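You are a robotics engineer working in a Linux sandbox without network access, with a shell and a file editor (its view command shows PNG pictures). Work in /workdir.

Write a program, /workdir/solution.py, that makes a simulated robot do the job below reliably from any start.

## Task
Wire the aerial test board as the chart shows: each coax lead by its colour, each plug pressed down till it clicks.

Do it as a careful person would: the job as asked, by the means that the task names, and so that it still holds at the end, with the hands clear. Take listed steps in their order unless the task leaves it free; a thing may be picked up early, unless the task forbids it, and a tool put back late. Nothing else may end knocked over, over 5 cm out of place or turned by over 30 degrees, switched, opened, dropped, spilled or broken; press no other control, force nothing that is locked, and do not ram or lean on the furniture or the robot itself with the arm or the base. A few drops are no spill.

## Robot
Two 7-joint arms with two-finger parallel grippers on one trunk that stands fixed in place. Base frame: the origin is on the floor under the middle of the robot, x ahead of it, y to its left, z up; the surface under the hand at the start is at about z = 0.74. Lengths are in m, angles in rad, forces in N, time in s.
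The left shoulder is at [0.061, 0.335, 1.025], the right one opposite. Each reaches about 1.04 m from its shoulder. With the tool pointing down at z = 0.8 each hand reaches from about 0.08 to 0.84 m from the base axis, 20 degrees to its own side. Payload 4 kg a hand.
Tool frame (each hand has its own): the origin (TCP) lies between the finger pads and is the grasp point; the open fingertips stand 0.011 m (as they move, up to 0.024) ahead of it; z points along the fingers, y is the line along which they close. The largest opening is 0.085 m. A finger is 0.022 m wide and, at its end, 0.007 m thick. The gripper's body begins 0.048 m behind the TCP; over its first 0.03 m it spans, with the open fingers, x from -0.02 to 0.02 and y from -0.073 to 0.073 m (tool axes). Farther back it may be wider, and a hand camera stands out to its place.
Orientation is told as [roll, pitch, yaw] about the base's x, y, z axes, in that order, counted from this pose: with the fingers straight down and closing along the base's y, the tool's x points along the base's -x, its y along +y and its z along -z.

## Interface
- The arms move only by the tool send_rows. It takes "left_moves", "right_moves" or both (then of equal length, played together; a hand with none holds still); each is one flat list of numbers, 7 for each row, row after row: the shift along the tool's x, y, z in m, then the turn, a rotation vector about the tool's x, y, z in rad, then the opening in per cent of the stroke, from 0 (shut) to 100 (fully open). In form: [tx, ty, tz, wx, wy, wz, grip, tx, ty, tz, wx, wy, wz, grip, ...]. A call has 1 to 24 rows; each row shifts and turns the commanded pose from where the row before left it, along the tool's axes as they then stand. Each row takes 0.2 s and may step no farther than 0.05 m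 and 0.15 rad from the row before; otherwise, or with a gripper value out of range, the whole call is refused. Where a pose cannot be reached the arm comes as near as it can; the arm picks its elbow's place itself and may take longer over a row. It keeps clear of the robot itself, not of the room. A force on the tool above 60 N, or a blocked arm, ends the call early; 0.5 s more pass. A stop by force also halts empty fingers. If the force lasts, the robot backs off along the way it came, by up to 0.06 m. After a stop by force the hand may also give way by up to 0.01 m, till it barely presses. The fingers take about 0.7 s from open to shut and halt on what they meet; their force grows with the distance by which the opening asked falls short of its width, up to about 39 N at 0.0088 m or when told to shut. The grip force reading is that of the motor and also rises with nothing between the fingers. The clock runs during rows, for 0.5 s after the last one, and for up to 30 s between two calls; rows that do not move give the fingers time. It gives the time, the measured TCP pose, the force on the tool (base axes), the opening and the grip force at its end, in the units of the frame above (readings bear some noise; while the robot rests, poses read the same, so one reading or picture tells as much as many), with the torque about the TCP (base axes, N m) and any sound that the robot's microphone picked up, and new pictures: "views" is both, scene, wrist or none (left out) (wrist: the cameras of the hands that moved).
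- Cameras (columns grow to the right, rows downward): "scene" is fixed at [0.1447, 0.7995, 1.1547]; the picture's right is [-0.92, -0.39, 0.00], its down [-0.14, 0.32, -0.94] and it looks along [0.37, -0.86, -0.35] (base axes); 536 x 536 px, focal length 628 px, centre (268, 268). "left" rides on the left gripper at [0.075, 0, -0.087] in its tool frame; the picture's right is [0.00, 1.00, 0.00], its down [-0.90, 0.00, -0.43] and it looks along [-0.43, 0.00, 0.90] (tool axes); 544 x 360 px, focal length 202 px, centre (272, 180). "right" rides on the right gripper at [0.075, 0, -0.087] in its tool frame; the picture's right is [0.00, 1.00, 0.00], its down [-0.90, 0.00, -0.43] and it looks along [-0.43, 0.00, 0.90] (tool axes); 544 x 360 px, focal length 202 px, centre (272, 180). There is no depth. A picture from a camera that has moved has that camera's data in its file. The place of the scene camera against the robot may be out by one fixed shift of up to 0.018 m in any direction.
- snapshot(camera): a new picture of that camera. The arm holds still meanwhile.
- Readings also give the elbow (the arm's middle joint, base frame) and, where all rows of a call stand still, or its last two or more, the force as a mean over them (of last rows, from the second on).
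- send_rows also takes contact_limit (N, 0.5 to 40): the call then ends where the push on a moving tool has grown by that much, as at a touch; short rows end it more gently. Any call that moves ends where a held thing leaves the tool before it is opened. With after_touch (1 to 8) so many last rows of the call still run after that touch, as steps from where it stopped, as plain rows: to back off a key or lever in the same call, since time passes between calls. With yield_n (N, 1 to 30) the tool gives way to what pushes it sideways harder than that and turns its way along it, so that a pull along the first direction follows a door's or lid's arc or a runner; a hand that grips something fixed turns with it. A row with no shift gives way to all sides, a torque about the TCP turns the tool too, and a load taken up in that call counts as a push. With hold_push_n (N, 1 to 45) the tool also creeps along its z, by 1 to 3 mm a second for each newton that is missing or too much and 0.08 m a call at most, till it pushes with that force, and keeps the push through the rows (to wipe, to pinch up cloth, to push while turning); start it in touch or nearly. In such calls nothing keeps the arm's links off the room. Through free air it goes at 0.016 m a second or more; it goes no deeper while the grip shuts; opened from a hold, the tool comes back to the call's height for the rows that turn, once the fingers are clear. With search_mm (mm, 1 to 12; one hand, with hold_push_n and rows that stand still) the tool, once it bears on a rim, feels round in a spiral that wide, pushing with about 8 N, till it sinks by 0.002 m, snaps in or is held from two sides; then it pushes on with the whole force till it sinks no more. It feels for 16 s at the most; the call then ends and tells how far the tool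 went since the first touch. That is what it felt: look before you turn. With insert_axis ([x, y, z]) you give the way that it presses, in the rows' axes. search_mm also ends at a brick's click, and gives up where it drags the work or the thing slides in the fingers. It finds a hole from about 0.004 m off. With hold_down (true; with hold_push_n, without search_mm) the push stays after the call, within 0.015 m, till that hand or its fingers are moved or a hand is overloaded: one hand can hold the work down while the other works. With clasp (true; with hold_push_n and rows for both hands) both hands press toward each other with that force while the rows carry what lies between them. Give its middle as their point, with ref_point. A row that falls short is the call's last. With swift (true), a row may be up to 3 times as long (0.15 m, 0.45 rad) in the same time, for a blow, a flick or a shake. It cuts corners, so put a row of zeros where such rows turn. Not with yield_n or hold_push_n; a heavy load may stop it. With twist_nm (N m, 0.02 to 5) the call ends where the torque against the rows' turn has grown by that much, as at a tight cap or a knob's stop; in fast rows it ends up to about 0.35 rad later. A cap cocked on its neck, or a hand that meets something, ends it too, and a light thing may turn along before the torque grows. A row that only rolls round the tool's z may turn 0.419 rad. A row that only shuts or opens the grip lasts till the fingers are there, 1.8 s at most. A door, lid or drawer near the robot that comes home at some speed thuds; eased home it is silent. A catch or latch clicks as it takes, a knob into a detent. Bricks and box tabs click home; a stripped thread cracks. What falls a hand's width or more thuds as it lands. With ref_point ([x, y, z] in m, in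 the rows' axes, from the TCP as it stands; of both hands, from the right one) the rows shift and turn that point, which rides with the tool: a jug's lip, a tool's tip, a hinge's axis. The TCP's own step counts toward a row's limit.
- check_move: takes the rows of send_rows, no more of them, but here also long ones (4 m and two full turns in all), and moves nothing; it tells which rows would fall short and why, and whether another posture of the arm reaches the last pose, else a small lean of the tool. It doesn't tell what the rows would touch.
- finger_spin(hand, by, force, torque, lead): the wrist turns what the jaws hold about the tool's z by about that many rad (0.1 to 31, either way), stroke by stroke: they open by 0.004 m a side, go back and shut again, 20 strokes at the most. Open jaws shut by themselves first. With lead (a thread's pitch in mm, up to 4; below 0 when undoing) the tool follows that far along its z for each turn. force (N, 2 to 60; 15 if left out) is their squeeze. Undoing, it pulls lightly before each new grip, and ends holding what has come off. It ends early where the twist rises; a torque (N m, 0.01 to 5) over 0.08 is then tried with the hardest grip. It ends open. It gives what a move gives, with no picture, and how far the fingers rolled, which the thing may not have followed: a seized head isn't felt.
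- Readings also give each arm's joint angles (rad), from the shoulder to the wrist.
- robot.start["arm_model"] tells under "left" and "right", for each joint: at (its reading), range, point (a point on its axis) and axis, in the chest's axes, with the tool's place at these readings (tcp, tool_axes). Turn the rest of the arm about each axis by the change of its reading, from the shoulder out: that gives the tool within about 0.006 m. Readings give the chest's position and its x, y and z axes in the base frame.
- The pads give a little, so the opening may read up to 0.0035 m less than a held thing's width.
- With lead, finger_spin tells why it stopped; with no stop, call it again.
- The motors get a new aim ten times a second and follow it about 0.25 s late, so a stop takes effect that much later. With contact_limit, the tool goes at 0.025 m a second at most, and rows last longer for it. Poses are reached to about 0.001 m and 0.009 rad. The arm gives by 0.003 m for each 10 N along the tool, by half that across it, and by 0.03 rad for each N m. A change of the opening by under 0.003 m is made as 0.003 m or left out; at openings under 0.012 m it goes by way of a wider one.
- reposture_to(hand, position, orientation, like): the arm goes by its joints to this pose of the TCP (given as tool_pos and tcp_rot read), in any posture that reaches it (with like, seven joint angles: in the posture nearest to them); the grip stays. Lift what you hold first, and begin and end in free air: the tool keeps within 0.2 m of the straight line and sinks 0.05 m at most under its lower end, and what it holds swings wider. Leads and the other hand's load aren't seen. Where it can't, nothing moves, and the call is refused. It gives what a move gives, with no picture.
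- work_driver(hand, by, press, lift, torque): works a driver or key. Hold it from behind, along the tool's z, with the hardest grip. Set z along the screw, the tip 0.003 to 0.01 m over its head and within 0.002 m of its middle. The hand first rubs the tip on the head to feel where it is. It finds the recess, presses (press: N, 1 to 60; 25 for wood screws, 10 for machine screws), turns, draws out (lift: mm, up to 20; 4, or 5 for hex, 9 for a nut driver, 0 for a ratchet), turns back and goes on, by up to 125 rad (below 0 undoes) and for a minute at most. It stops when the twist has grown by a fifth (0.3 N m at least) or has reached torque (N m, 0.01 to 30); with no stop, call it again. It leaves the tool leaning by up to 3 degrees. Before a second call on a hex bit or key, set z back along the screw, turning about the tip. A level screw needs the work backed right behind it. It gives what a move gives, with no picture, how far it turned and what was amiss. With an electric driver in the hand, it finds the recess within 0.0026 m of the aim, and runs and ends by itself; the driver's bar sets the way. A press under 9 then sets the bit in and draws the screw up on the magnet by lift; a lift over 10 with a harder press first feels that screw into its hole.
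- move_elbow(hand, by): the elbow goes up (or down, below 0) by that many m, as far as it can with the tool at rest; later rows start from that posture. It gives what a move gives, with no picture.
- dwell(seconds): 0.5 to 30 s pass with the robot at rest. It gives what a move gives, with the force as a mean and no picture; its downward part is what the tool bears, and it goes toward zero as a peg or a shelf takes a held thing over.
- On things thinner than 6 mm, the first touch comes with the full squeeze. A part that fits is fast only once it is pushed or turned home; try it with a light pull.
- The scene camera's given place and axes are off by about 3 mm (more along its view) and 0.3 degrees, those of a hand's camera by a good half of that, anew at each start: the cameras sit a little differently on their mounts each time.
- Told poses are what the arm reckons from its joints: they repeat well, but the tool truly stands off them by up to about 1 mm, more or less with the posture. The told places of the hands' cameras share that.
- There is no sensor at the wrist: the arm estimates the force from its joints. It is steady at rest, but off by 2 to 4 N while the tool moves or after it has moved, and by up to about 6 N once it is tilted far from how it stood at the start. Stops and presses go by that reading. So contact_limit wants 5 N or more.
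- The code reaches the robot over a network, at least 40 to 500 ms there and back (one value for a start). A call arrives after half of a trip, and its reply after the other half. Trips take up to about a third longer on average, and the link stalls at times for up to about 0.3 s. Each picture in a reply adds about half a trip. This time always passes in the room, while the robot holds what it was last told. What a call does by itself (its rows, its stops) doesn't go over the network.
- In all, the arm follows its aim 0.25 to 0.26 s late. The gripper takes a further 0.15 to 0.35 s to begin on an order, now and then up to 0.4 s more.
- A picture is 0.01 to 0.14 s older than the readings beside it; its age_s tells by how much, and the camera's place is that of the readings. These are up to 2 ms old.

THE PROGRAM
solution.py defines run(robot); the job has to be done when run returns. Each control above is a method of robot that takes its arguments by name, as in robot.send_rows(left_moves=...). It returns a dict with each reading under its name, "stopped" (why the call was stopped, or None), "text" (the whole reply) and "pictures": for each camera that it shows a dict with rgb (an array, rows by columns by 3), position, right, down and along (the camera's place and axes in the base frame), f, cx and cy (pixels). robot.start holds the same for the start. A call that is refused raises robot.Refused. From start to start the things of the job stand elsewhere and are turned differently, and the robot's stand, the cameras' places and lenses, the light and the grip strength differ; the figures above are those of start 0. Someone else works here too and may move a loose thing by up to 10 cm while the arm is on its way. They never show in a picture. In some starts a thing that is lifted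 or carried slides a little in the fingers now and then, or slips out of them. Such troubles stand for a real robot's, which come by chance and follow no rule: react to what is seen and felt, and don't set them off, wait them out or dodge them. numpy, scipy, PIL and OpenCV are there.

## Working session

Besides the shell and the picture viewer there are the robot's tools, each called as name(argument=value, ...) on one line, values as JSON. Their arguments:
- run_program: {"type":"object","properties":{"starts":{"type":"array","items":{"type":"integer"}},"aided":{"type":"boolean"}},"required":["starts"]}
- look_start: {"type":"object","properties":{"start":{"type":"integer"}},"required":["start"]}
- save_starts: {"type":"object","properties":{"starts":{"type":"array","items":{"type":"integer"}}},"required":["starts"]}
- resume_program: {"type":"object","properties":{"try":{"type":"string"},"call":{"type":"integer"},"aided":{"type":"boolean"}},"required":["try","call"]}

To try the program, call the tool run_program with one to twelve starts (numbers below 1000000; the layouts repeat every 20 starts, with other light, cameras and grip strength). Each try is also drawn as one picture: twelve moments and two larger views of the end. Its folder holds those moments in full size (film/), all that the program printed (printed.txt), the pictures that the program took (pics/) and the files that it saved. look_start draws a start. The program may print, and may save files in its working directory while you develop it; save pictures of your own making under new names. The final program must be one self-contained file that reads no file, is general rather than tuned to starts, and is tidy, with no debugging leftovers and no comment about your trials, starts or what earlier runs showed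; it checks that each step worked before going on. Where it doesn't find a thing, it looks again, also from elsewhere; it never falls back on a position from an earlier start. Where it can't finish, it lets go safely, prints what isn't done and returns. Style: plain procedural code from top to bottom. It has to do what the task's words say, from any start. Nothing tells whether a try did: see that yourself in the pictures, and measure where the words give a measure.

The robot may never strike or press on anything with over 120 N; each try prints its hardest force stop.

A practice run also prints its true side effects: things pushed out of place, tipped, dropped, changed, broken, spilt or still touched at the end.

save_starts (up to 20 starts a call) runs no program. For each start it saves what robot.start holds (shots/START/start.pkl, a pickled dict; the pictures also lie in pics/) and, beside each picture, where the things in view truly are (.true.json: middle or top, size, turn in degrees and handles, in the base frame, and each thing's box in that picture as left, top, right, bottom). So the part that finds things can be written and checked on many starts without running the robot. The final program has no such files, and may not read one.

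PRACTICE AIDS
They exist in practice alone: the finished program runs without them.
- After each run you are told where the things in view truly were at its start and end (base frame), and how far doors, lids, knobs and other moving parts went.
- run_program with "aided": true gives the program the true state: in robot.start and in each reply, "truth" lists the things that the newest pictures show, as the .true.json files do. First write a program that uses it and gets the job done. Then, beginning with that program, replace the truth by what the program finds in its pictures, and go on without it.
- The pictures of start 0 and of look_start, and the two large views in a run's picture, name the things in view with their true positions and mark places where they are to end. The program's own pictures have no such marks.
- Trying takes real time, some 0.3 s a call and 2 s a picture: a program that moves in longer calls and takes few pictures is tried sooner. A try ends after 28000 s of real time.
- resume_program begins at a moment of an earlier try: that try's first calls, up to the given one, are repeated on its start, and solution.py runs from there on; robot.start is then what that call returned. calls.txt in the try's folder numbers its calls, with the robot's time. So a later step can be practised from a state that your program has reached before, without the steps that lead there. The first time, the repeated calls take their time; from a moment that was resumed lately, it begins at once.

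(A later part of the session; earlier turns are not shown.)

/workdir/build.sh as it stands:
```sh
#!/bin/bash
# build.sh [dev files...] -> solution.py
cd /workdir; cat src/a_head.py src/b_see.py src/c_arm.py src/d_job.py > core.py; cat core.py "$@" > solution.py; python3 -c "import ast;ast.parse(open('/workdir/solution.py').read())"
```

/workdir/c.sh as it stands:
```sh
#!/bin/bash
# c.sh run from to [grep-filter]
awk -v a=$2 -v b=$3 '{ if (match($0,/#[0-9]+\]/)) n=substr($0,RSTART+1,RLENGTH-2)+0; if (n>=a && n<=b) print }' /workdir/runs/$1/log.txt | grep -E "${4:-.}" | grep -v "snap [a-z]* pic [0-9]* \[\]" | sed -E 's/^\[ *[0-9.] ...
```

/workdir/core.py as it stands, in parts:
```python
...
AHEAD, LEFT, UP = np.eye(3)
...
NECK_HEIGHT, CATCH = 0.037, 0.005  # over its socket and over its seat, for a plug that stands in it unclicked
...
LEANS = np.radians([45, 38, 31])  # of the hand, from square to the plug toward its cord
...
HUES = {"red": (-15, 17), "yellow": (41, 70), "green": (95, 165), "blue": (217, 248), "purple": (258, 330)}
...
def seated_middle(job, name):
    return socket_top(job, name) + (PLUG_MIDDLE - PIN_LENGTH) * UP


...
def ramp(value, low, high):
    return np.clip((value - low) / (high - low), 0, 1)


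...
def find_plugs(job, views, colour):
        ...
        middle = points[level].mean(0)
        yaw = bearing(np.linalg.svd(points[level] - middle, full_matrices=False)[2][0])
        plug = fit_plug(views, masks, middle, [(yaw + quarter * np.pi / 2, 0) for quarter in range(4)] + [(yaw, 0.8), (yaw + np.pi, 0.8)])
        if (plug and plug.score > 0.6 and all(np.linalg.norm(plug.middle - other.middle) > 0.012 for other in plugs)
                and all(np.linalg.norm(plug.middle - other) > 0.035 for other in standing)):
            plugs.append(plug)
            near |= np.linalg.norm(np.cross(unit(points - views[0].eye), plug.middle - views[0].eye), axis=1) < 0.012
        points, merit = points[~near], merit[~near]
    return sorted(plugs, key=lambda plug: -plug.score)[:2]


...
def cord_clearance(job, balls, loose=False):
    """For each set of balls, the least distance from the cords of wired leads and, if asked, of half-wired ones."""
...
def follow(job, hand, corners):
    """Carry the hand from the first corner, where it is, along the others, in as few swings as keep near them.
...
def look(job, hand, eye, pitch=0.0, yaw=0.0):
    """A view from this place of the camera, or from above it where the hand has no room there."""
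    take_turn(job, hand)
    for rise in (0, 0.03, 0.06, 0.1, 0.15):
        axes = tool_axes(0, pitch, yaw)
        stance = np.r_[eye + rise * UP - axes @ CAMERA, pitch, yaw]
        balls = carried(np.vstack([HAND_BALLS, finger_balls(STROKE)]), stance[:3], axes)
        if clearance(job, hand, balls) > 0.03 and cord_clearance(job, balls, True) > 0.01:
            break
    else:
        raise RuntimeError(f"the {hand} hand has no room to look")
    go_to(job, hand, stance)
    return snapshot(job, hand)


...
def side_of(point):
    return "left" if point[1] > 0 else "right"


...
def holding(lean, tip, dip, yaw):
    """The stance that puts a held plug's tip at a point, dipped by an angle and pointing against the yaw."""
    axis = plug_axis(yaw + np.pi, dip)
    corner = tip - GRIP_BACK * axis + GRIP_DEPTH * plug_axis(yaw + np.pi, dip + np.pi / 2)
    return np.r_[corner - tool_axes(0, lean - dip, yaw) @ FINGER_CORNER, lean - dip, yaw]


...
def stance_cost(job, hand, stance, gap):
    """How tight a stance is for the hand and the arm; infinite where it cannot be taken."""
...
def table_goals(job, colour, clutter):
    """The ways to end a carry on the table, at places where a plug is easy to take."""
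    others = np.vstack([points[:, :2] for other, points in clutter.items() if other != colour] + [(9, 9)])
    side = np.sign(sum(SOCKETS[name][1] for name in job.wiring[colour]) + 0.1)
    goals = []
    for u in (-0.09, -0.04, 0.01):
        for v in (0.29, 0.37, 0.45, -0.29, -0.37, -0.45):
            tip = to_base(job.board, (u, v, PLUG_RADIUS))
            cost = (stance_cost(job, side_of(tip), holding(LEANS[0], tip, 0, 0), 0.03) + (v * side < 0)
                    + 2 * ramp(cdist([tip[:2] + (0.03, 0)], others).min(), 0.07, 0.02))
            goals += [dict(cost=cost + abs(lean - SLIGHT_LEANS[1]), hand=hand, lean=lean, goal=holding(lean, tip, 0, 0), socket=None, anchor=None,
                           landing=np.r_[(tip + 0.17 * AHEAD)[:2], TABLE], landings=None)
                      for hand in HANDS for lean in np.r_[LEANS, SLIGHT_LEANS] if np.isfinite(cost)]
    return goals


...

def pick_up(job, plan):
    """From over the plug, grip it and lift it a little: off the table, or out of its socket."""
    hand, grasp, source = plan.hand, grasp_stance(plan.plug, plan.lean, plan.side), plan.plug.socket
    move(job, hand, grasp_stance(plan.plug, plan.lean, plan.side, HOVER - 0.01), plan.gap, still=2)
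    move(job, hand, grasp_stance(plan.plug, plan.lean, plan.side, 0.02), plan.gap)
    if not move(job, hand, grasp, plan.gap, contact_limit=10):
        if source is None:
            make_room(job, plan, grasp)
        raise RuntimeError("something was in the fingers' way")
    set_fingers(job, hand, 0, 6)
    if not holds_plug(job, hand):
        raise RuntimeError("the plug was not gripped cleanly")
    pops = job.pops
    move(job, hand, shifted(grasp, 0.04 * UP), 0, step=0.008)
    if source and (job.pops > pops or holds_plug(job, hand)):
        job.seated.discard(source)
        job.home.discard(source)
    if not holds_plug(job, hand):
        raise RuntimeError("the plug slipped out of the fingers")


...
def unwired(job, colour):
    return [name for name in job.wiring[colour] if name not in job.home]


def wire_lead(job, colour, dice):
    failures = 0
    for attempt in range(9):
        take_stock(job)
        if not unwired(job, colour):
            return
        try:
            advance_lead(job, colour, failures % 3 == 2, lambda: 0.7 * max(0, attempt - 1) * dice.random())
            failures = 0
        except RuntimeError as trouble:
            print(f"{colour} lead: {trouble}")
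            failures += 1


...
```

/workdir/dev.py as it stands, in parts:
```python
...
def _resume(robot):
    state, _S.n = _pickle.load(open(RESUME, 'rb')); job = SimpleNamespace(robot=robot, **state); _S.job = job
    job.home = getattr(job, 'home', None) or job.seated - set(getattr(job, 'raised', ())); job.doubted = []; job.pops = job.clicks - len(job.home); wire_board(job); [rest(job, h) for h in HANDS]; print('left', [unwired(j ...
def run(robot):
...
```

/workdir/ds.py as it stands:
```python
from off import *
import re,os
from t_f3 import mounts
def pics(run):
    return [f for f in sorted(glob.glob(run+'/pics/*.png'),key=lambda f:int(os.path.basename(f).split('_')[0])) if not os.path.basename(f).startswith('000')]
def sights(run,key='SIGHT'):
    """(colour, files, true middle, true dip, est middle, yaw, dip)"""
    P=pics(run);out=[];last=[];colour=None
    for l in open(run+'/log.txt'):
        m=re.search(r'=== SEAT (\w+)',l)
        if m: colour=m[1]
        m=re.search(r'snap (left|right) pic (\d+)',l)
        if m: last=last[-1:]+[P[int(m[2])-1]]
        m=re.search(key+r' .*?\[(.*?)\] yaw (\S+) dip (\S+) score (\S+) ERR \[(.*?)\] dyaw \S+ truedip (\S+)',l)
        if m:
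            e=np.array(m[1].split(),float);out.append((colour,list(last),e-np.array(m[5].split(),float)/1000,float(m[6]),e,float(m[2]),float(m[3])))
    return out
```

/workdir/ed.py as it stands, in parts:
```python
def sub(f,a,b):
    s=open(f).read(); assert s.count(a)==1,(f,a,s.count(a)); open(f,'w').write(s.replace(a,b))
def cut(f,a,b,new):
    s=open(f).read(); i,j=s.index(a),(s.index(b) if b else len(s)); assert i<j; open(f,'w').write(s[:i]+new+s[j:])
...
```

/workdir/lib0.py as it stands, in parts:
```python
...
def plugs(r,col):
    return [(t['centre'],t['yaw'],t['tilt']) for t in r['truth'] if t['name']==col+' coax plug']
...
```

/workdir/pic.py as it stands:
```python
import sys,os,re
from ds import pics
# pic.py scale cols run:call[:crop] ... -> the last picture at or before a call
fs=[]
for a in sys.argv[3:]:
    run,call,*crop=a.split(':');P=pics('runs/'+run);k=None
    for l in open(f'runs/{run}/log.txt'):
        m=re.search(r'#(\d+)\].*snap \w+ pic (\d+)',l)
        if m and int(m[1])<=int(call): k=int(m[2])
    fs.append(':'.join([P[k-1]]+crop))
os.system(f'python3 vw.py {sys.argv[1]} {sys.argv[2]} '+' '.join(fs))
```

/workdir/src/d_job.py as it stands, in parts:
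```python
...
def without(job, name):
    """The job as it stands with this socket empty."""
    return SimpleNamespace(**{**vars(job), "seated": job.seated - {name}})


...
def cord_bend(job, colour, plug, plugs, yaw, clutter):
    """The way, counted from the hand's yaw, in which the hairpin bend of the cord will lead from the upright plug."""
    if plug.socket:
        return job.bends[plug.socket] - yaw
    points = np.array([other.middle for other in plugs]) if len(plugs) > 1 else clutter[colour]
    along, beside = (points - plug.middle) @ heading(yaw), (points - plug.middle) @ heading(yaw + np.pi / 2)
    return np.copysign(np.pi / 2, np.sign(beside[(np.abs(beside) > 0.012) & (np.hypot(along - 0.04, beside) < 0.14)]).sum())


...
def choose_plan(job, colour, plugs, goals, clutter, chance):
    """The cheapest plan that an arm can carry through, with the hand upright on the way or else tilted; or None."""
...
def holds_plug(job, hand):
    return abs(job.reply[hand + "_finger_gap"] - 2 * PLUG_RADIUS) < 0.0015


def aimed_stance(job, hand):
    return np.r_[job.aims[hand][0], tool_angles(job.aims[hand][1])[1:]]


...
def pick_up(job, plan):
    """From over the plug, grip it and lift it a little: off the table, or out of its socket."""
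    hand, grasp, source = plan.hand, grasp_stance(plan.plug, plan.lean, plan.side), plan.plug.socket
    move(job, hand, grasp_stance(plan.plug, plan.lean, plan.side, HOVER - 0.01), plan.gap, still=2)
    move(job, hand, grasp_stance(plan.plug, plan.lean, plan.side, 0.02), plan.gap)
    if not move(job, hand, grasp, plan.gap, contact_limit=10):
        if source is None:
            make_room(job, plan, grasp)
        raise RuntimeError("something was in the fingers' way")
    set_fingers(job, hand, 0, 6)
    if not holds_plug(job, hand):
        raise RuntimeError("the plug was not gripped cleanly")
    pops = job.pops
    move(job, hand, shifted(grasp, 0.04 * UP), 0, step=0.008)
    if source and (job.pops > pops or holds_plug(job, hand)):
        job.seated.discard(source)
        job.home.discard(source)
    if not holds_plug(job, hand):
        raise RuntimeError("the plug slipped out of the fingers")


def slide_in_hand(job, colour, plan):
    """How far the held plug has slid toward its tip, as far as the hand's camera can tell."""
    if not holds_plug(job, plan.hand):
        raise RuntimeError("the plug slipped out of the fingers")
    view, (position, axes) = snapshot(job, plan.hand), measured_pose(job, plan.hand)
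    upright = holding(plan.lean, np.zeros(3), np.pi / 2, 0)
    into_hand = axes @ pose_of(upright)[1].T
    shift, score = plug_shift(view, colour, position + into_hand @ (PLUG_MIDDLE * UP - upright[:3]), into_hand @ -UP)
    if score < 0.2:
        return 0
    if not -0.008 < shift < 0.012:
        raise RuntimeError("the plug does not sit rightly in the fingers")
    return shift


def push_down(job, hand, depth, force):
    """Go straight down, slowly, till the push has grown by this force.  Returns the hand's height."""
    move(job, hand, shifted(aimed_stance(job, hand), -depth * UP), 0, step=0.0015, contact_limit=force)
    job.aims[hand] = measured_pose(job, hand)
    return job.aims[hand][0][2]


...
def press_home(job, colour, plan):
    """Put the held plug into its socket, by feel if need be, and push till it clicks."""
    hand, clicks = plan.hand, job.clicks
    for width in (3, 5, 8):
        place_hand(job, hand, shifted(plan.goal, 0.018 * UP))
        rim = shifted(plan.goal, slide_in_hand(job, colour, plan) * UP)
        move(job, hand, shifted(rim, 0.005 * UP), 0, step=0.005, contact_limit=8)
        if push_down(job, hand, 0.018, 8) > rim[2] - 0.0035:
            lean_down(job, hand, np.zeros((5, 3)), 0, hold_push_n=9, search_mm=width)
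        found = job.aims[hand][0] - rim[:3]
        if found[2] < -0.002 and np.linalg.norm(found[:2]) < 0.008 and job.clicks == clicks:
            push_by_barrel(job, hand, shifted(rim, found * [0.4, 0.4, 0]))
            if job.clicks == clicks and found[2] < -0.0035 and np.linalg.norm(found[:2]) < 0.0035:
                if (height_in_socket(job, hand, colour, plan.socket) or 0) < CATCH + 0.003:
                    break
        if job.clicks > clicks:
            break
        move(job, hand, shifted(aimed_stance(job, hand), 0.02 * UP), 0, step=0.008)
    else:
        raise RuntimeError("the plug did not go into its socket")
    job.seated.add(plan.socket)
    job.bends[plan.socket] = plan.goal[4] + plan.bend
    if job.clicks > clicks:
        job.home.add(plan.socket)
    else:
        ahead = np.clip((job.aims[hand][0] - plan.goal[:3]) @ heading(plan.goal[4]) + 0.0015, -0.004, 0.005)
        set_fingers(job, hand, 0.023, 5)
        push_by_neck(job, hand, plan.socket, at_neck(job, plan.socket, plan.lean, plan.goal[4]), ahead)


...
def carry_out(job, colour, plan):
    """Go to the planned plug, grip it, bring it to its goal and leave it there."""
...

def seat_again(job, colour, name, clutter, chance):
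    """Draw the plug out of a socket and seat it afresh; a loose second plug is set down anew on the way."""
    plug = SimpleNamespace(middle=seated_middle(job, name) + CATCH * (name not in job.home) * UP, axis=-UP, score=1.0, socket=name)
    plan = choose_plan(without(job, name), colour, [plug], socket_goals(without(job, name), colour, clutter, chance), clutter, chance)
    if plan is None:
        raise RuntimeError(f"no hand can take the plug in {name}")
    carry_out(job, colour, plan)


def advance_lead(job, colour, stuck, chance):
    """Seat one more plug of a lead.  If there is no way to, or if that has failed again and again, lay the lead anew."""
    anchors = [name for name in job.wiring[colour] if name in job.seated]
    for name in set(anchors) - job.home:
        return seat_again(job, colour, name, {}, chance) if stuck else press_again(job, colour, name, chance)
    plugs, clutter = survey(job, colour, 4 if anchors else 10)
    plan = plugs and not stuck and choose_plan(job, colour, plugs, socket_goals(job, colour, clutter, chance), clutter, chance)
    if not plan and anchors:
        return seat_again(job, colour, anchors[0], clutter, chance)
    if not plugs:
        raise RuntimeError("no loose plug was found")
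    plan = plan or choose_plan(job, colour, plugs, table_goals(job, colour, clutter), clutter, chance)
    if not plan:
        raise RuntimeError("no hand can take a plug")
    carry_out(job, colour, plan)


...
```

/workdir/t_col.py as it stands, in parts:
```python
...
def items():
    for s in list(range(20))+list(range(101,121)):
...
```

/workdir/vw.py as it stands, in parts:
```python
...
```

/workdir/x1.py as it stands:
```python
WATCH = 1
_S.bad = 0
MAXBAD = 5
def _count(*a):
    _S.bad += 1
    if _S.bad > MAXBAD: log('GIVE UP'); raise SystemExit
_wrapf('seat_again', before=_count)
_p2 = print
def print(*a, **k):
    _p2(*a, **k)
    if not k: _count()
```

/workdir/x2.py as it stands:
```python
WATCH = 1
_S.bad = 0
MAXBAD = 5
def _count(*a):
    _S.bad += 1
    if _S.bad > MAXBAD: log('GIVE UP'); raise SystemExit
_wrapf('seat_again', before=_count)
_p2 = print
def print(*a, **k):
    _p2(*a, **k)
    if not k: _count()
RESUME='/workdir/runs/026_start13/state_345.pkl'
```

View /workdir/v/v.png

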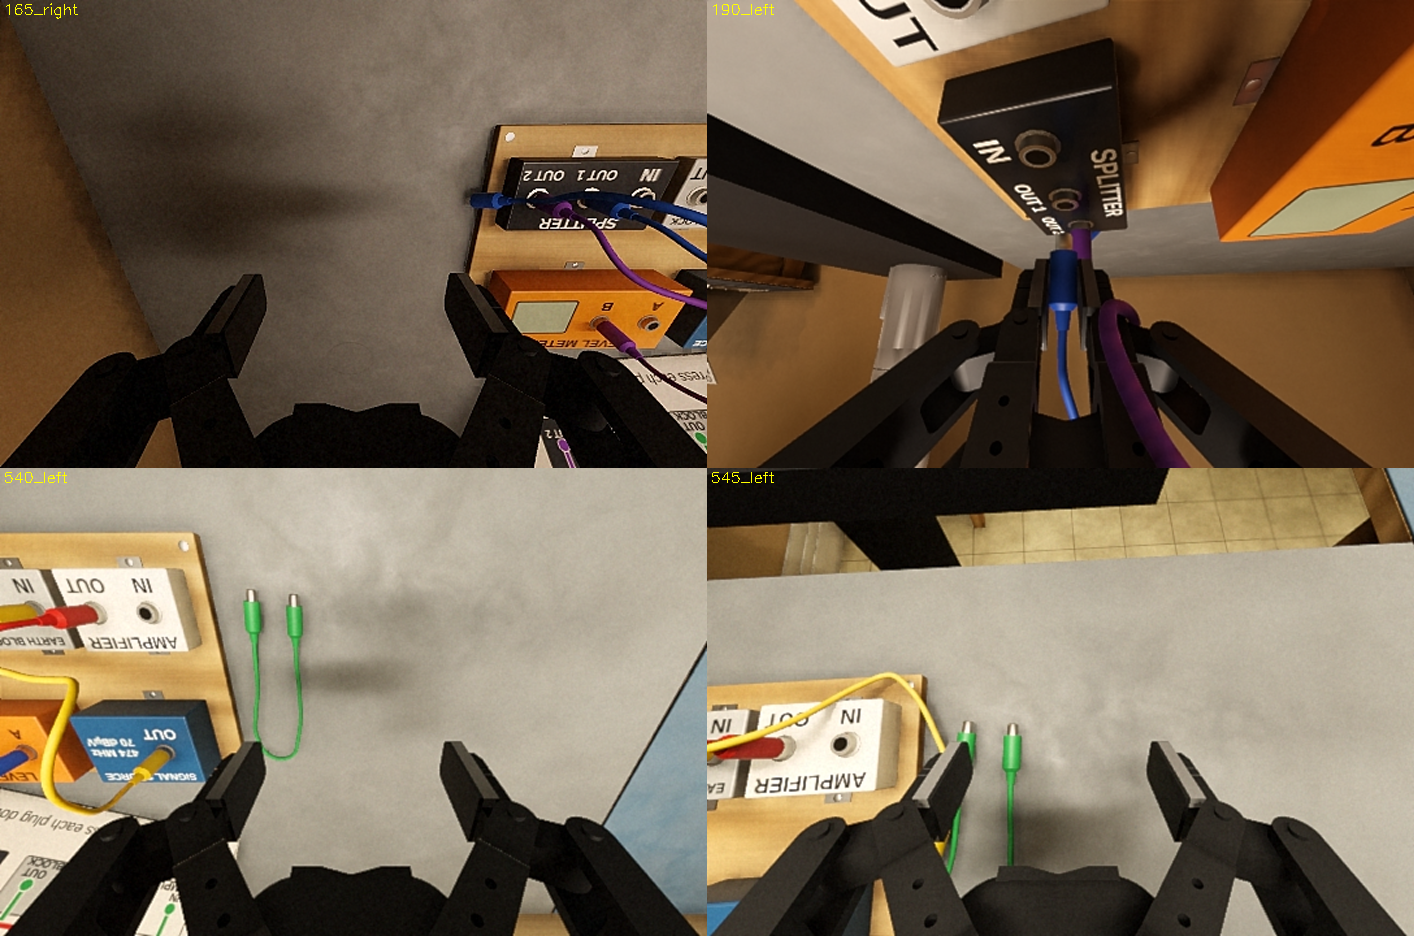

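```bash
cd /workdir; cat t_why.py t_no.py; W=210 ./c.sh 029_start34 573 640 "FOUND|PLAN|SEAT|AGAIN"; python3 pic.py 1.3 2 029_start34:585 029_start34:630
```

```text
from t_y import *
import core
def load(run,n):
    job=state(run,n);T=open(f'runs/{run}/log.txt').read()
    blk=[b for b in re.split(r'(?=\[ *[\d.]+ #\d+\] === SEAT)',T) if re.match(rf'\[ *[\d.]+ #{n}\] === SEAT',b)][0]
    c=re.search(r'SEAT (\w+)',blk)[1];calls=re.findall(r'#(\d+)\] +snap',blk.split('PLAN')[0])[-2:]
    V=[view(f,job.mounts) for h,f in views_of(run,calls)]
    return job,c,find_plugs(job,V,c),{o:table_clutter(job,V[1],o) for o in HUES}
def feasible(job,plan):
    for tilt in (0,-.4):
        plan.tilt=tilt
        if plan_postures(job,plan) is not None: return 'ok' if not tilt else 'tilt'
    return 'NO'
if __name__=='__main__':
    job,c,plugs,CL=load(sys.argv[1],sys.argv[2]);print(c,job.board,[fmt(p) for p in plugs])
    goals=socket_goals(job,c,CL,lambda:0);P=all_plans(job,c,plugs,goals,CL,lambda:0);seen=set()
    for p in P:
        k=(p.hand[0],p.socket,round(np.degrees(p.goal[4])),round(np.degrees(p.bend)),p.sense)
        if k in seen: continue
        f=feasible(job,p)
        if f!='NO': seen.add(k)
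        elif (k,0) in seen: continue
        seen.add((k,0))
        b=carried(np.vstack([HAND_BALLS,finger_balls(.03)]),*pose_of(p.goal))
        print(k,'lean %.0f cost %.1f seat %.1f pressed %.0fmm'%(np.degrees(p.lean),p.cost,stance_cost(job,p.hand,p.goal,.03),-1000*cord_clearance(job,b)),'land',p.landing is not None and round(np.degrees(bearing(p.landing-socket_top(job,p.socket)))),f)
        if len(seen)>int(sys.argv[3]): break
from t_why import *
job,c,plugs,CL=load(sys.argv[1],sys.argv[2])
P=all_plans(job,c,plugs,socket_goals(job,c,CL,lambda:0),CL,lambda:0);p=P[int(sys.argv[3])]
for p.tilt in (0,-.4):
    corners=carry_corners(job,p);print(p.hand,np.degrees([p.lean,p.goal[4]]),'clear',[round(float(clearance(job,p.hand,carried(HAND_BALLS,*pose_of(s)))),3) for s in corners])
    S=route([high_over(p)] + [grasp_stance(p.plug, p.lean, p.side, a) for a in (HOVER, 0)]+corners+[shifted(p.goal,-.01*UP)],.04);alive=None
    for s in S:
        Q=free_postures(job,p.hand,s)[0];A=arm_postures(job.arms[p.hand],pose_of(s));arm=job.arms[p.hand]
        sl=np.minimum(A-arm.limits[:,0],arm.limits[:,1]-A)
        alive=Q if alive is None else Q[cdist(Q,alive,'chebyshev').min(1,initial=9)<.6] if len(alive) and len(Q) else Q[:0]
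        if len(alive)<6: print(s[:3],np.degrees(s[3:]).round(),len(Q),len(alive),'inlimits',(sl.min(1)>.1).sum(),'q4 %.2f'%A[0,3],alive[:1] if len(alive) else '')
        if not len(alive): print(Q[::max(1,len(Q)//4)]);break
#573 === SEAT yellow real 669
#578 FOUND none yellow [(([0.47 , 0.062, 0.791]), -205.0, 84), (([0.551, 0.213, 0.748]), -17.0, 0)]
#583 FOUND yellow [0.5508 0.2129 0.7475] yaw -18 dip -0 score 0.89 ERR [-0.2 -0.1 -0.5] dyaw -1 truedip 0
#588 FOUND yellow [0.5513 0.2125 0.7475] yaw -17 dip -0 score 0.88 ERR [ 0.3 -0.5 -0.5] dyaw -0 truedip 0
#588 PLAN NONE
#588 AGAIN yellow earth block IN
#588 PLAN left source OUT tilt 0 cost 19.7 lean 45 gyaw 15 yaw -120 gap 0.032 land [0.4556 0.3426] plug [0.4697 0.0592 0.79 ] sense 0 bend -90 top [0.5996 0.1443]
#613 === SEAT yellow real 718
#619 FOUND none yellow [(([0.6 , 0.144, 0.812]), 20.0, 87), (([0.399, 0.205, 0.748]), 21.0, -4)]
#625 FOUND yellow [0.3999 0.2051 0.7475] yaw -166 dip -0 score 0.87 ERR [ 0.9 0.1 -0.5] dyaw 173 truedip -4
#625 PLAN NONE
```

View /workdir/v/v.png

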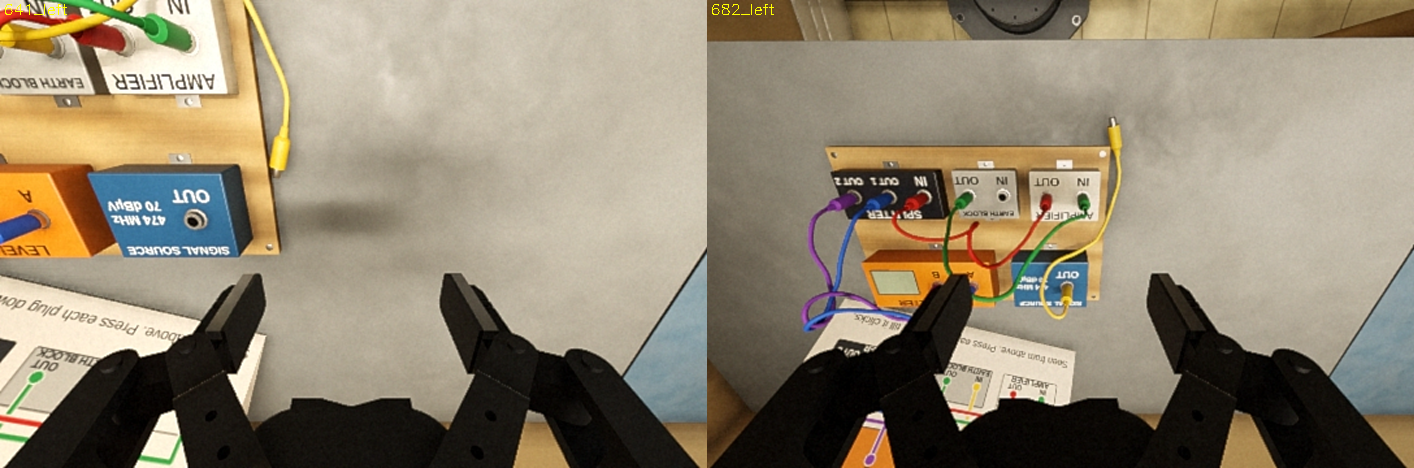

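```bash
cd /workdir; cp -r src src_029; cat ed.py; python3 - <<'E'
from ed import *
sub(B,"""    return sorted(plugs, key=lambda plug: -plug.score)[:2]""","""    plugs.sort(key=lambda plug: -plug.score)
    return [plug for plug in plugs[:2 - len(standing)] if plug.score > plugs[0].score - 0.1]""")
sub(C,"cord_clearance(job, balls, True) > 0.01:","cord_clearance(job, balls, True) > 0.03:")
sub(D,"if not -0.008 < shift < 0.012:","if not -0.013 < shift < 0.012:")
sub(D,"""        if push_down(job, hand, 0.018, 8) > rim[2] - 0.0035:
            lean_down""","""        if push_down(job, hand, 0.018, 8) > rim[2] - 0.0035 and holds_plug(job, hand):
            lean_down""")
sub(D,"""        found = job.aims[hand][0] - rim[:3]
""","""        check_grip(job, hand)
        found = job.aims[hand][0] - rim[:3]
""")
sub(D,"""def aimed_stance(job, hand):""","""def check_grip(job, hand):
    if not holds_plug(job, hand):
        raise RuntimeError("the plug slipped out of the fingers")


def aimed_stance(job, hand):""")
sub(D,"""        job.home.discard(source)
    if not holds_plug(job, hand):
        raise RuntimeError("the plug slipped out of the fingers")
""","""        job.home.discard(source)
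    job.bends.pop(plan.anchor, None)
    check_grip(job, hand)
""")
sub(D,"""    if not holds_plug(job, plan.hand):
        raise RuntimeError("the plug slipped out of the fingers")
    view,""","""    check_grip(job, plan.hand)
    view,""")
sub(D,"""    job.bends[plan.socket] = plan.goal[4] + plan.bend
""","""    job.bends.pop(plan.socket, None)
    if plan.plug.socket is None:
        job.bends[plan.socket] = plan.goal[4] + plan.bend
""")
sub(D,"""        return job.bends[plug.socket] - yaw
""","""        return job.bends.get(plug.socket, yaw + np.pi / 2) - yaw
""")
cut(D,"def seat_again(","def advance_lead(",'''def seat_again(job, colour, name, clutter, chance):
    """Draw the plug out of a socket and seat it afresh; a loose second plug is set down anew on the way.

    That needs the way in which the cord bends.  Where it is not known, the lead is laid out on the table instead."""
    plug = SimpleNamespace(middle=seated_middle(job, name) + CATCH * (name not in job.home) * UP, axis=-UP, score=1.0, socket=name)
    known = name in job.bends or job.seated.issuperset(job.wiring[colour])
    for goals in (socket_goals, table_goals) if known else (table_goals, socket_goals):
        plan = choose_plan(without(job, name), colour, [plug], goals(without(job, name), colour, clutter, chance), clutter, chance)
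        if plan:
            return carry_out(job, colour, plan)
    raise RuntimeError(f"no hand can take the plug in {name}")


''')
E
grep -n "table_goals" src/d_job.py
```

```text
def sub(f,a,b):
    s=open(f).read(); assert s.count(a)==1,(f,a,s.count(a)); open(f,'w').write(s.replace(a,b))
def cut(f,a,b,new):
    s=open(f).read(); i,j=s.index(a),(s.index(b) if b else len(s)); assert i<j; open(f,'w').write(s[:i]+new+s[j:])
A,B,C,D=('src/'+x for x in('a_head.py','b_see.py','c_arm.py','d_job.py'))
231:def table_goals(job, colour, clutter):
589:    for goals in (socket_goals, table_goals) if known else (table_goals, socket_goals):
607:    plan = plan or choose_plan(job, colour, plugs, table_goals(job, colour, clutter), clutter, chance)
```

```bash
cd /workdir; python3 - <<'E'
from ed import *
sub(D,"""    job.bends.pop(plan.anchor, None)
""","")
sub(D,"""    job.bends.pop(plan.socket, None)
    if plan.plug.socket is None:
        job.bends[plan.socket] = plan.goal[4] + plan.bend
""","")
sub(D,"job.bends.get(plug.socket, yaw + np.pi / 2) - yaw","job.bends.get(colour, yaw + np.pi / 2) - yaw")
sub(D,"""        pick_up(job, plan)
        follow(job, plan.hand, corners)
        if plan.landing is not None:
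""","""        pick_up(job, plan)
        job.bends.pop(colour, None)
        follow(job, plan.hand, corners)
        if plan.landing is not None:
            if plan.plug.socket is None:
                job.bends[colour] = plan.goal[4] + plan.bend
""")
sub(D,"known = name in job.bends or","known = colour in job.bends or")
sub(D,"def table_goals(job, colour, clutter):","def table_goals(job, colour, clutter, chance):")
sub(D,"table_goals(job, colour, clutter), clutter","table_goals(job, colour, clutter, chance), clutter")
sub(D,"""    others = np.vstack([points[:, :2] for other, points in clutter.items() if other != colour] + [(9, 9)])
""","""    others = np.vstack([points[:, :2] for other, points in clutter.items() if other != colour] + [(9, 9)]
                       + [spot[:2] for other in HUES if other != colour and unwired(job, other) for spot in job.hints[other][:1]])
""")
sub(D,"""            cost = (stance_cost(job, side_of(tip), holding(LEANS[0], tip, 0, 0), 0.03) + (v * side < 0)
                    + 2 * ramp(cdist([tip[:2] + (0.03, 0)], others).min(), 0.07, 0.02))""","""            cost = (stance_cost(job, side_of(tip), holding(LEANS[0], tip, 0, 0), 0.03) + (v * side < 0) + chance()
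                    + 2 * ramp(cdist([tip[:2] + (0.03, 0), tip[:2] + (0.12, 0)], others).min(), 0.08, 0.02))""")
sub(D,"        except RuntimeError as trouble:\n            print(f\"{colour} lead","        except (RuntimeError, ValueError) as trouble:\n            print(f\"{colour} lead")
E
sed -i 's/job.pops = job.clicks - len(job.home);/job.pops = job.clicks - len(job.home); job.bends = {k: v for k, v in job.bends.items() if k in HUES};/' dev.py
sed -i 's/MAXBAD = 5/MAXBAD = 12/' x1.py
cat x1.py > x2.py; echo "RESUME='/workdir/runs/029_start34/state_316.pkl'" >> x2.py; ./build.sh dev.py x2.py
```

```text
(no output)
```

resume_program(try="029_start34", call=316, aided=true)

```text
start 34: the program ran to its end; ended at 931 s after 186 calls; force stops 0; side effects: none; picture: runs/032_start34/film.png
truly, at the start (base frame, m): yellow coax lead middle [0.547, 0.369, 0.743]; yellow coax plug middle [0.443, 0.367, 0.747], turned -63.0 degrees; yellow coax plug middle [0.462, 0.328, 0.747], turned -63.0 degrees; green coax lead middle [0.579, 0.247, 0.743]; green coax plug middle [0.482, 0.28, 0.747], turned -96.0 degrees; green coax plug middle [0.478, 0.237, 0.747], turned -96.0 degrees; red coax lead middle [0.63, 0.407, 0.743]; red coax plug middle [0.546, 0.466, 0.747], turned -112.0 degrees; red coax plug middle [0.529, 0.425, 0.747], turned -112.0 degrees; blue coax lead middle [0.618, -0.332, 0.743]; blue coax plug middle [0.526, -0.288, 0.747], turned -103.0 degrees; blue coax plug middle [0.516, -0.331, 0.747], turned -103.0 degrees; purple coax lead middle [0.484, -0.223, 0.743]; purple coax plug middle [0.384, -0.245, 0.747], turned -65.0 degrees; purple coax plug middle [0.402, -0.285, 0.747], turned -65.0 degrees; wiring chart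 middle [0.817, -0.066, 0.873], turned -108.0 degrees
truly, at the end (base frame, m): yellow coax lead middle [0.551, 0.069, 0.875]; yellow coax plug middle [0.47, 0.06, 0.79], turned -115.0 degrees; yellow coax plug middle [0.6, 0.145, 0.812], turned -62.0 degrees; green coax lead middle [0.48, 0.079, 0.882]; green coax plug middle [0.47, 0.164, 0.798], turned 135.0 degrees; green coax plug middle [0.469, 0.014, 0.79], turned -53.0 degrees; red coax lead middle [0.498, 0.039, 0.863]; red coax plug middle [0.471, -0.043, 0.794], turned -52.0 degrees; red coax plug middle [0.47, 0.118, 0.798], turned -60.0 degrees; blue coax lead middle [0.543, -0.067, 0.877]; blue coax plug middle [0.47, -0.089, 0.794], turned -121.0 degrees; blue coax plug middle [0.601, 0.006, 0.812], turned -136.0 degrees; purple coax lead middle [0.54, -0.096, 0.874]; purple coax plug middle [0.47, -0.135, 0.794], turned -131.0 degrees; purple coax plug middle [0.6, -0.043, 0.812], turned -114.0 degrees
red lead: the plug in splitter IN did not click
left [[], [], [], [], []]
```

```bash
cd /workdir; python3 pp.py 032 | cut -c1-200
```

```text
## 032_start34
#316 red - - - L splIN c5.2 31/15>0- R UNCL
#378 red REPRESS splitter IN !plug in splitter IN did not clic
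#392 red L splIN c5.7 45/27>0- F OK-4
#427 gre L ampIN c9.6 38/-3>-135 land126 nat+9 OK-1
#460 gre [r0.13 b+17 t-37 d11] R earOUT c2.9 38/-91>-0+ OK0 !left [[], [], [], [], []]
```

View /workdir/runs/032_start34/film.png

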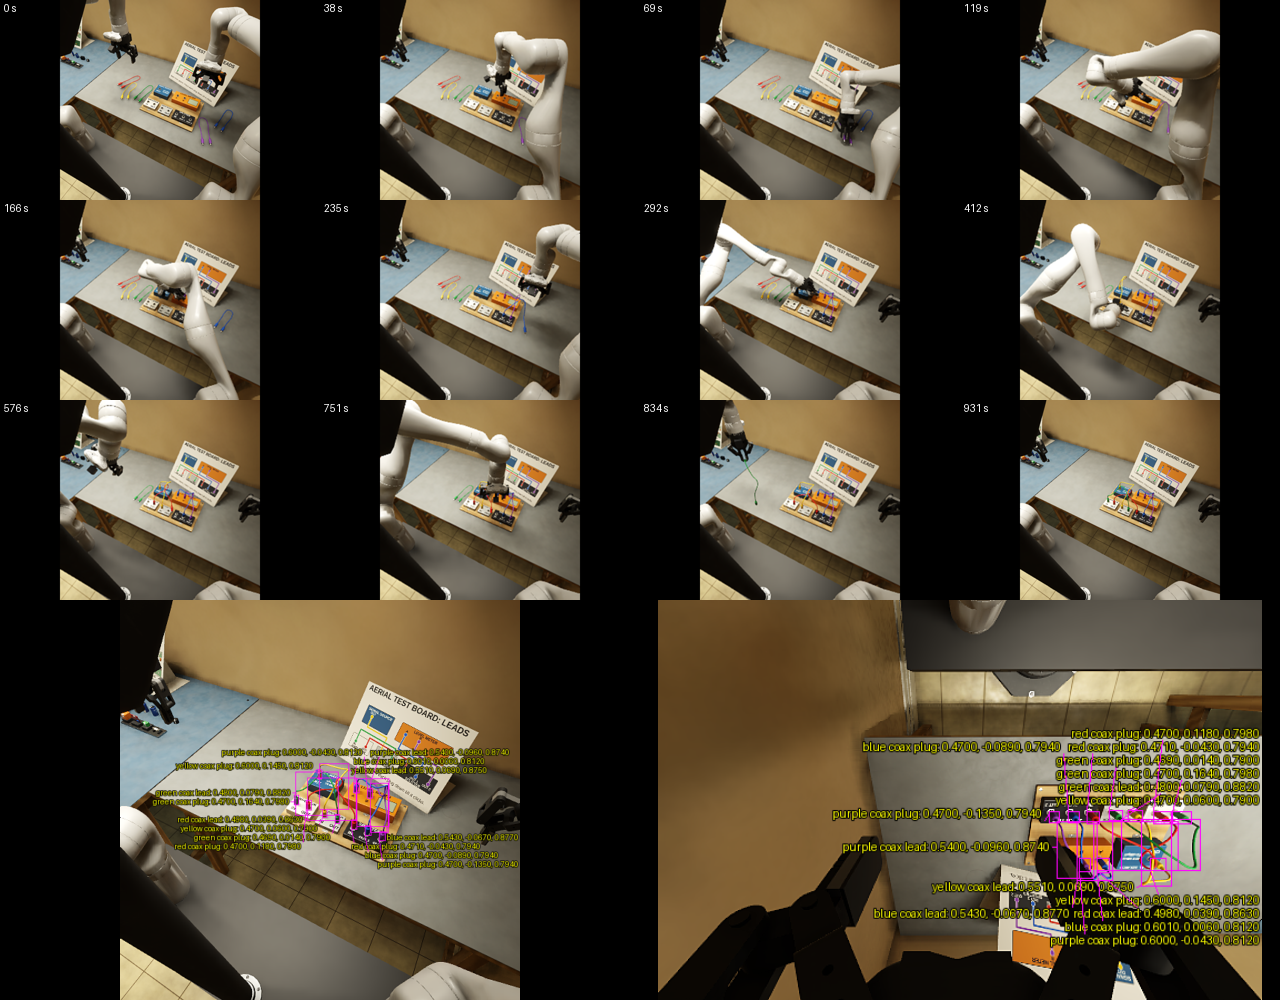

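```bash
cd /workdir; W=200 ./c.sh 032_start34 345 392 | grep -v "repo [lr] .*gap 0.08"; python3 pic.py 1.3 3 032_start34:362 032_start34:369 032_start34:388
```

```text
#345 l [0.4237, 0.0227, 0.8695] [ 0 -29. 15.] F [-0.6, -0.3, 1.2] gap 0.0852 
#347 l [0.4446, -0.055, 0.8693] [ 0. -29. 15.] F [-1.2, 1.0, 0.6] gap 0.0852 
#348 SIGHT [ 0.4868 -0.0024 0.7846] yaw -143 dip 62 score 0.88 ERR [-0.2 0.6 -1.4] dyaw -26 truedip 56
#349 l [0.4377, -0.0154, 0.8593] [ 0. -33. 15.] F [-0.7, 0.6, 1.0] gap 0.0316 
#350 l [0.4627, -0.0089, 0.8166] [ 0. -33. 15.] F [-0.4, -0.7, 0.4] gap 0.0316 
#351 l [0.4731, -0.006, 0.7995] [ 0. -33. 15.] F [1.0, 0.7, 0.0] gap 0.0316 
#352 l [0.4724, -0.0084, 0.8018] [ 0 -33. 15.] F [0.1, -1.8, 3.5] gap 0.0152 
#353 l [0.4728, -0.0065, 0.8395] [ 0. -33. 15.] F [0.0, -0.9, -1.0] gap 0.0148 
#354 INHAND off [-1.8 0.1 2. ] dip 52 want 64
#354 OTHER [0.47 0.118 0.798] rel [ 0.0293 0.121 -0.0415] yaw -150.0 dip 89
#355 repo l [0.4516, 0.0175, 0.8943] [ 0. -8. 6.] F [-2.8, -1.1, 0.8] gap 0.0148 
#356 repo l [0.4218, -0.0233, 0.8734] [ 0 -42. 2.] F [-1.2, -0.9, 1.7] gap 0.0148 
#357 repo l [0.4287, -0.0438, 0.8519] [ 0 -59. 0.] F [-0.2, -0.6, -0.3] gap 0.0148 
#358 repo l [0.4501, -0.0432, 0.8417] [ 0 -59. 0.] F [-0.4, -0.3, -1.0] gap 0.0148 
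#359 repo l [0.4499, -0.0435, 0.8299] [ 0 -59. 0.] F [0.1, -0.3, 0.5] gap 0.0148 
#360 shift red [ 0.4697 -0.0435 0.8221] [0.0025 0.8217]
#360 SLIDE 2.5
#360 INHAND off [-1.9 0.5 1.5] dip 78 want 90
#360 OTHER [0.47 0.118 0.798] rel [ 0.0204 0.1615 -0.0319] yaw -150.0 dip 89
#361 l [0.4501, -0.0429, 0.8187] [ 0 -59. 0.] F [0.8, -0.4, 0.2] gap 0.0148 
#362 l [0.4503, -0.0437, 0.8103] [ 0 -59. 0.] F [1.6, 0.7, 0.7] gap 0.0148 STOP
#363 repo l [0.4486, -0.0433, 0.8106] [ 0. -59. 0.] F [1.9, 1.2, 0.5] gap 0.0148 
#364 l [0.4532, -0.0438, 0.8078] [ -1. -61. 2.] F [0.6, 0.4, 0.7] gap 0.0148 STOP
#365 repo l [0.4527, -0.0434, 0.8087] [ 0 -59. 0.] F [2.9, 0.4, 1.8] gap 0.0148 
#366 l [0.4528, -0.0433, 0.8078] [ -1. -60. 1.] F [0.4, 1.9, 1.5] gap 0.0148 STOP
#367 repo l [0.4444, -0.0438, 0.8072] [ 0. -59. 0.] F [-1.1, -0.4, 0.3] gap 0.0148 
#368 l [0.445, -0.0442, 0.8024] [ 0 -60. 1.] F [-1.7, 1.4, 2.6] gap 0.0148 STOP
#369 shift red [ 0.4698 -0.0433 0.799 ] [0.0055 0.7492]
#369 HEIGHT -0.0004999999999999996 true [([-0.0038, -0.0007, 0.003 ])]
#370 l [0.4449, -0.0439, 0.8021] [ 0. -59. -0.] F [-0.1, 0.9, 1.1] gap 0.0237 
#370 ROCK_ splitter IN
#371 repo l [0.452, -0.0433, 0.8385] [ 0. -59. -0.] F [0.5, 1.3, -0.2] gap 0.0237 
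#372 l [0.4519, -0.0434, 0.8387] [ 0 -59. 0.] F [0.2, 0.9, 0.2] gap 0.0 
#373 l [0.4516, -0.044, 0.8088] [ 0 -59. 0.] F [-0.7, -1.1, -0.2] gap 0.0 
#374 l [0.4515, -0.043, 0.8017] [ 0 -59. 0.] F [-2.0, 0.5, 5.7] gap 0.012 
#374 PRESSED off [ 1.5 0.3 -0.1] UNCLICKED
#375 l [0.4514, -0.0429, 0.8018] [ 0 -59. 0.] F [-0.8, -0.7, 0.5] gap 0.032 
#376 l [0.4128, -0.0435, 0.8222] [ 0. -59. -0.] F [0.2, -0.3, -0.6] gap 0.032 
#377 l [0.3788, -0.0442, 0.9029] [ 0. -59. -0.] F [-1.1, 1.6, 1.2] gap 0.032 
#378 l [0.3788, -0.0441, 0.9025] [ 0. -59. -0.] F [-1.2, 1.6, 1.2] gap 0.0848 
#378 === SEAT red real 469
#378 REPRESS splitter IN
#386 r [0.4114, -0.0097, 0.8832] [ 0 -52. -30.] F [-2.6, 3.8, 2.0] gap 0.0324 
#387 r [0.4591, -0.0371, 0.8405] [ 0 -52. -30.] F [-4.1, 3.3, 0.6] gap 0.0324 
#388 shift red [ 0.4698 -0.0433 0.799 ] [0.016 0.0003]
#388 HEIGHT None true []
#389 r [0.4591, -0.0372, 0.8405] [ 0 -52. -30.] F [-4.0, 3.3, 0.6] gap 0.0324 
#390 r [0.4278, -0.0195, 0.8679] [ 0. -52. -30.] F [-3.8, 3.5, -0.4] gap 0.0324 
#391 r [0.4012, -0.0036, 0.9532] [ 0. -52. -30.] F [-2.8, 4.5, -1.0] gap 0.0324 
#392 r [0.4013, -0.0036, 0.9528] [ 0. -52. -30.] F [-2.1, 4.5, -0.9] gap 0.0852 
#392 PRINT red lead: the plug in splitter IN did not click
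#392 === SEAT red real 483
```

View /workdir/v/v.png

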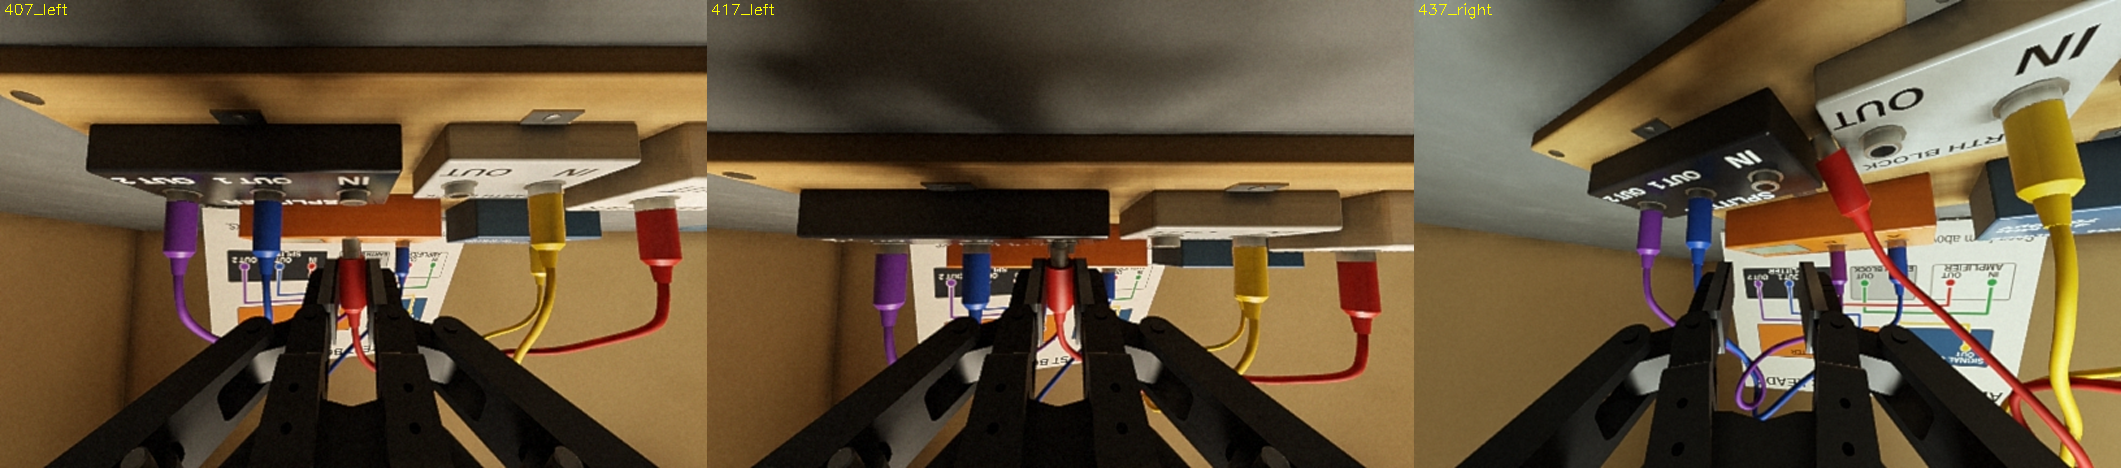

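```bash
cd /workdir; cat > t_dp.py <<'E'
import re,glob,sys,numpy as np
rows=[]
for pat in sys.argv[1:]:
  for f in sorted(glob.glob(f'runs/{pat}*/log.txt')):
    L=open(f).read().split('\n')
    for i,l in enumerate(L):
        m=re.search(r'#(\d+)\] SLIDE (\S+)',l)
        if not m: continue
        z0=[float(re.search(r'\[(?:\S+, ){2}(\S+?)\]',x)[1]) for x in L[i-4:i] if re.search(r'(repo|send) [lr] \[',x)][-1]-0.018+float(m[2])/1000
        ih=re.search(r'INHAND off \[(.*?)\] dip (\S+)',' '.join(L[i+1:i+3]))
        if not ih: continue
        off=np.array(ih[1].split(),float)
        nxt=[]
        for x in L[i+1:i+40]:
            if re.search('SLIDE|PRESSED|PRINT',x): break
            nxt.append(x)
        mv=[x for x in nxt if re.search(r'(repo|send) [lr] \[',x)]
        if len(mv)<2: continue
        z=lambda x:(float(re.search(r'\[(?:\S+, ){2}(\S+?)\]',x)[1])-z0)*1000
        feel=any('FEEL' in x for x in nxt);k=[j for j,x in enumerate(mv) if 'snap' in x];rock=any('ROCK' in x for x in nxt)
        rows.append((round(z(mv[1]),1),feel,round(z(mv[2]),1) if feel else None,'click%d'%k[0] if k else 'NO','R'*rock,int(ih[2]),off,float(m[2]),f[5:-8],m[1]))
rows.sort(key=lambda r:r[0])
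print(len(rows))
for lo in np.arange(-12,2,1):
    r=[x for x in rows if lo<=x[0]<lo+1]
    if r: print(lo,len(r),'feel',sum(x[1] for x in r),'direct click',sum(x[3]!='NO' and not x[4] for x in r),'fail:',[(x[5],x[2],x[3]+x[4]) for x in r if x[3]=='NO' or x[4]])
d=np.array([x[5] for x in rows]);ok=np.array([x[3]!='NO' and not x[4] for x in rows])
for lo,hi in ((0,80),(80,83),(83,85),(85,87),(87,91)): s=(d>=lo)&(d<hi);print('dip',lo,hi,s.sum(),ok[s].sum())
E
python3 t_dp.py 023 024 026 027 029 032
```

```text
269
-8 5 feel 0 direct click 5 fail: []
-7 27 feel 0 direct click 26 fail: [(87, None, 'click6R')]
-6 52 feel 0 direct click 52 fail: []
-5 66 feel 1 direct click 61 fail: [(86, None, 'click12R'), (87, -7.6, 'NO'), (85, None, 'click6R'), (89, None, 'NOR'), (78, None, 'NOR')]
-4 38 feel 7 direct click 35 fail: [(83, None, 'NOR'), (89, -5.6, 'click17R'), (89, -5.6, 'click7R')]
-3 18 feel 15 direct click 12 fail: [(79, -7.6, 'click9R'), (89, None, 'NO'), (87, -18.9, 'NO'), (87, -6.0, 'NOR'), (87, -8.1, 'click7R'), (85, -8.1, 'NOR')]
-2 20 feel 18 direct click 16 fail: [(89, -6.6, 'click9R'), (86, -2.9, 'NO'), (84, -6.5, 'NOR'), (82, -5.1, 'click11R')]
-1 25 feel 25 direct click 19 fail: [(89, -8.3, 'click10R'), (89, -3.7, 'NO'), (87, -5.5, 'click10R'), (86, -6.7, 'click9R'), (89, -6.7, 'click8R'), (89, -5.7, 'click7R')]
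0 15 feel 15 direct click 8 fail: [(85, -4.1, 'click9R'), (81, -5.8, 'NO'), (87, -4.6, 'NOR'), (88, -4.5, 'click23R'), (81, -5.7, 'NOR'), (87, -4.7, 'click10R'), (89, -4.3, 'click11R')]
1 3 feel 3 direct click 2 fail: [(81, 0.9, 'NO')]
dip 0 80 3 1
dip 80 83 4 0
dip 83 85 4 2
dip 85 87 28 22
dip 87 91 230 211
```

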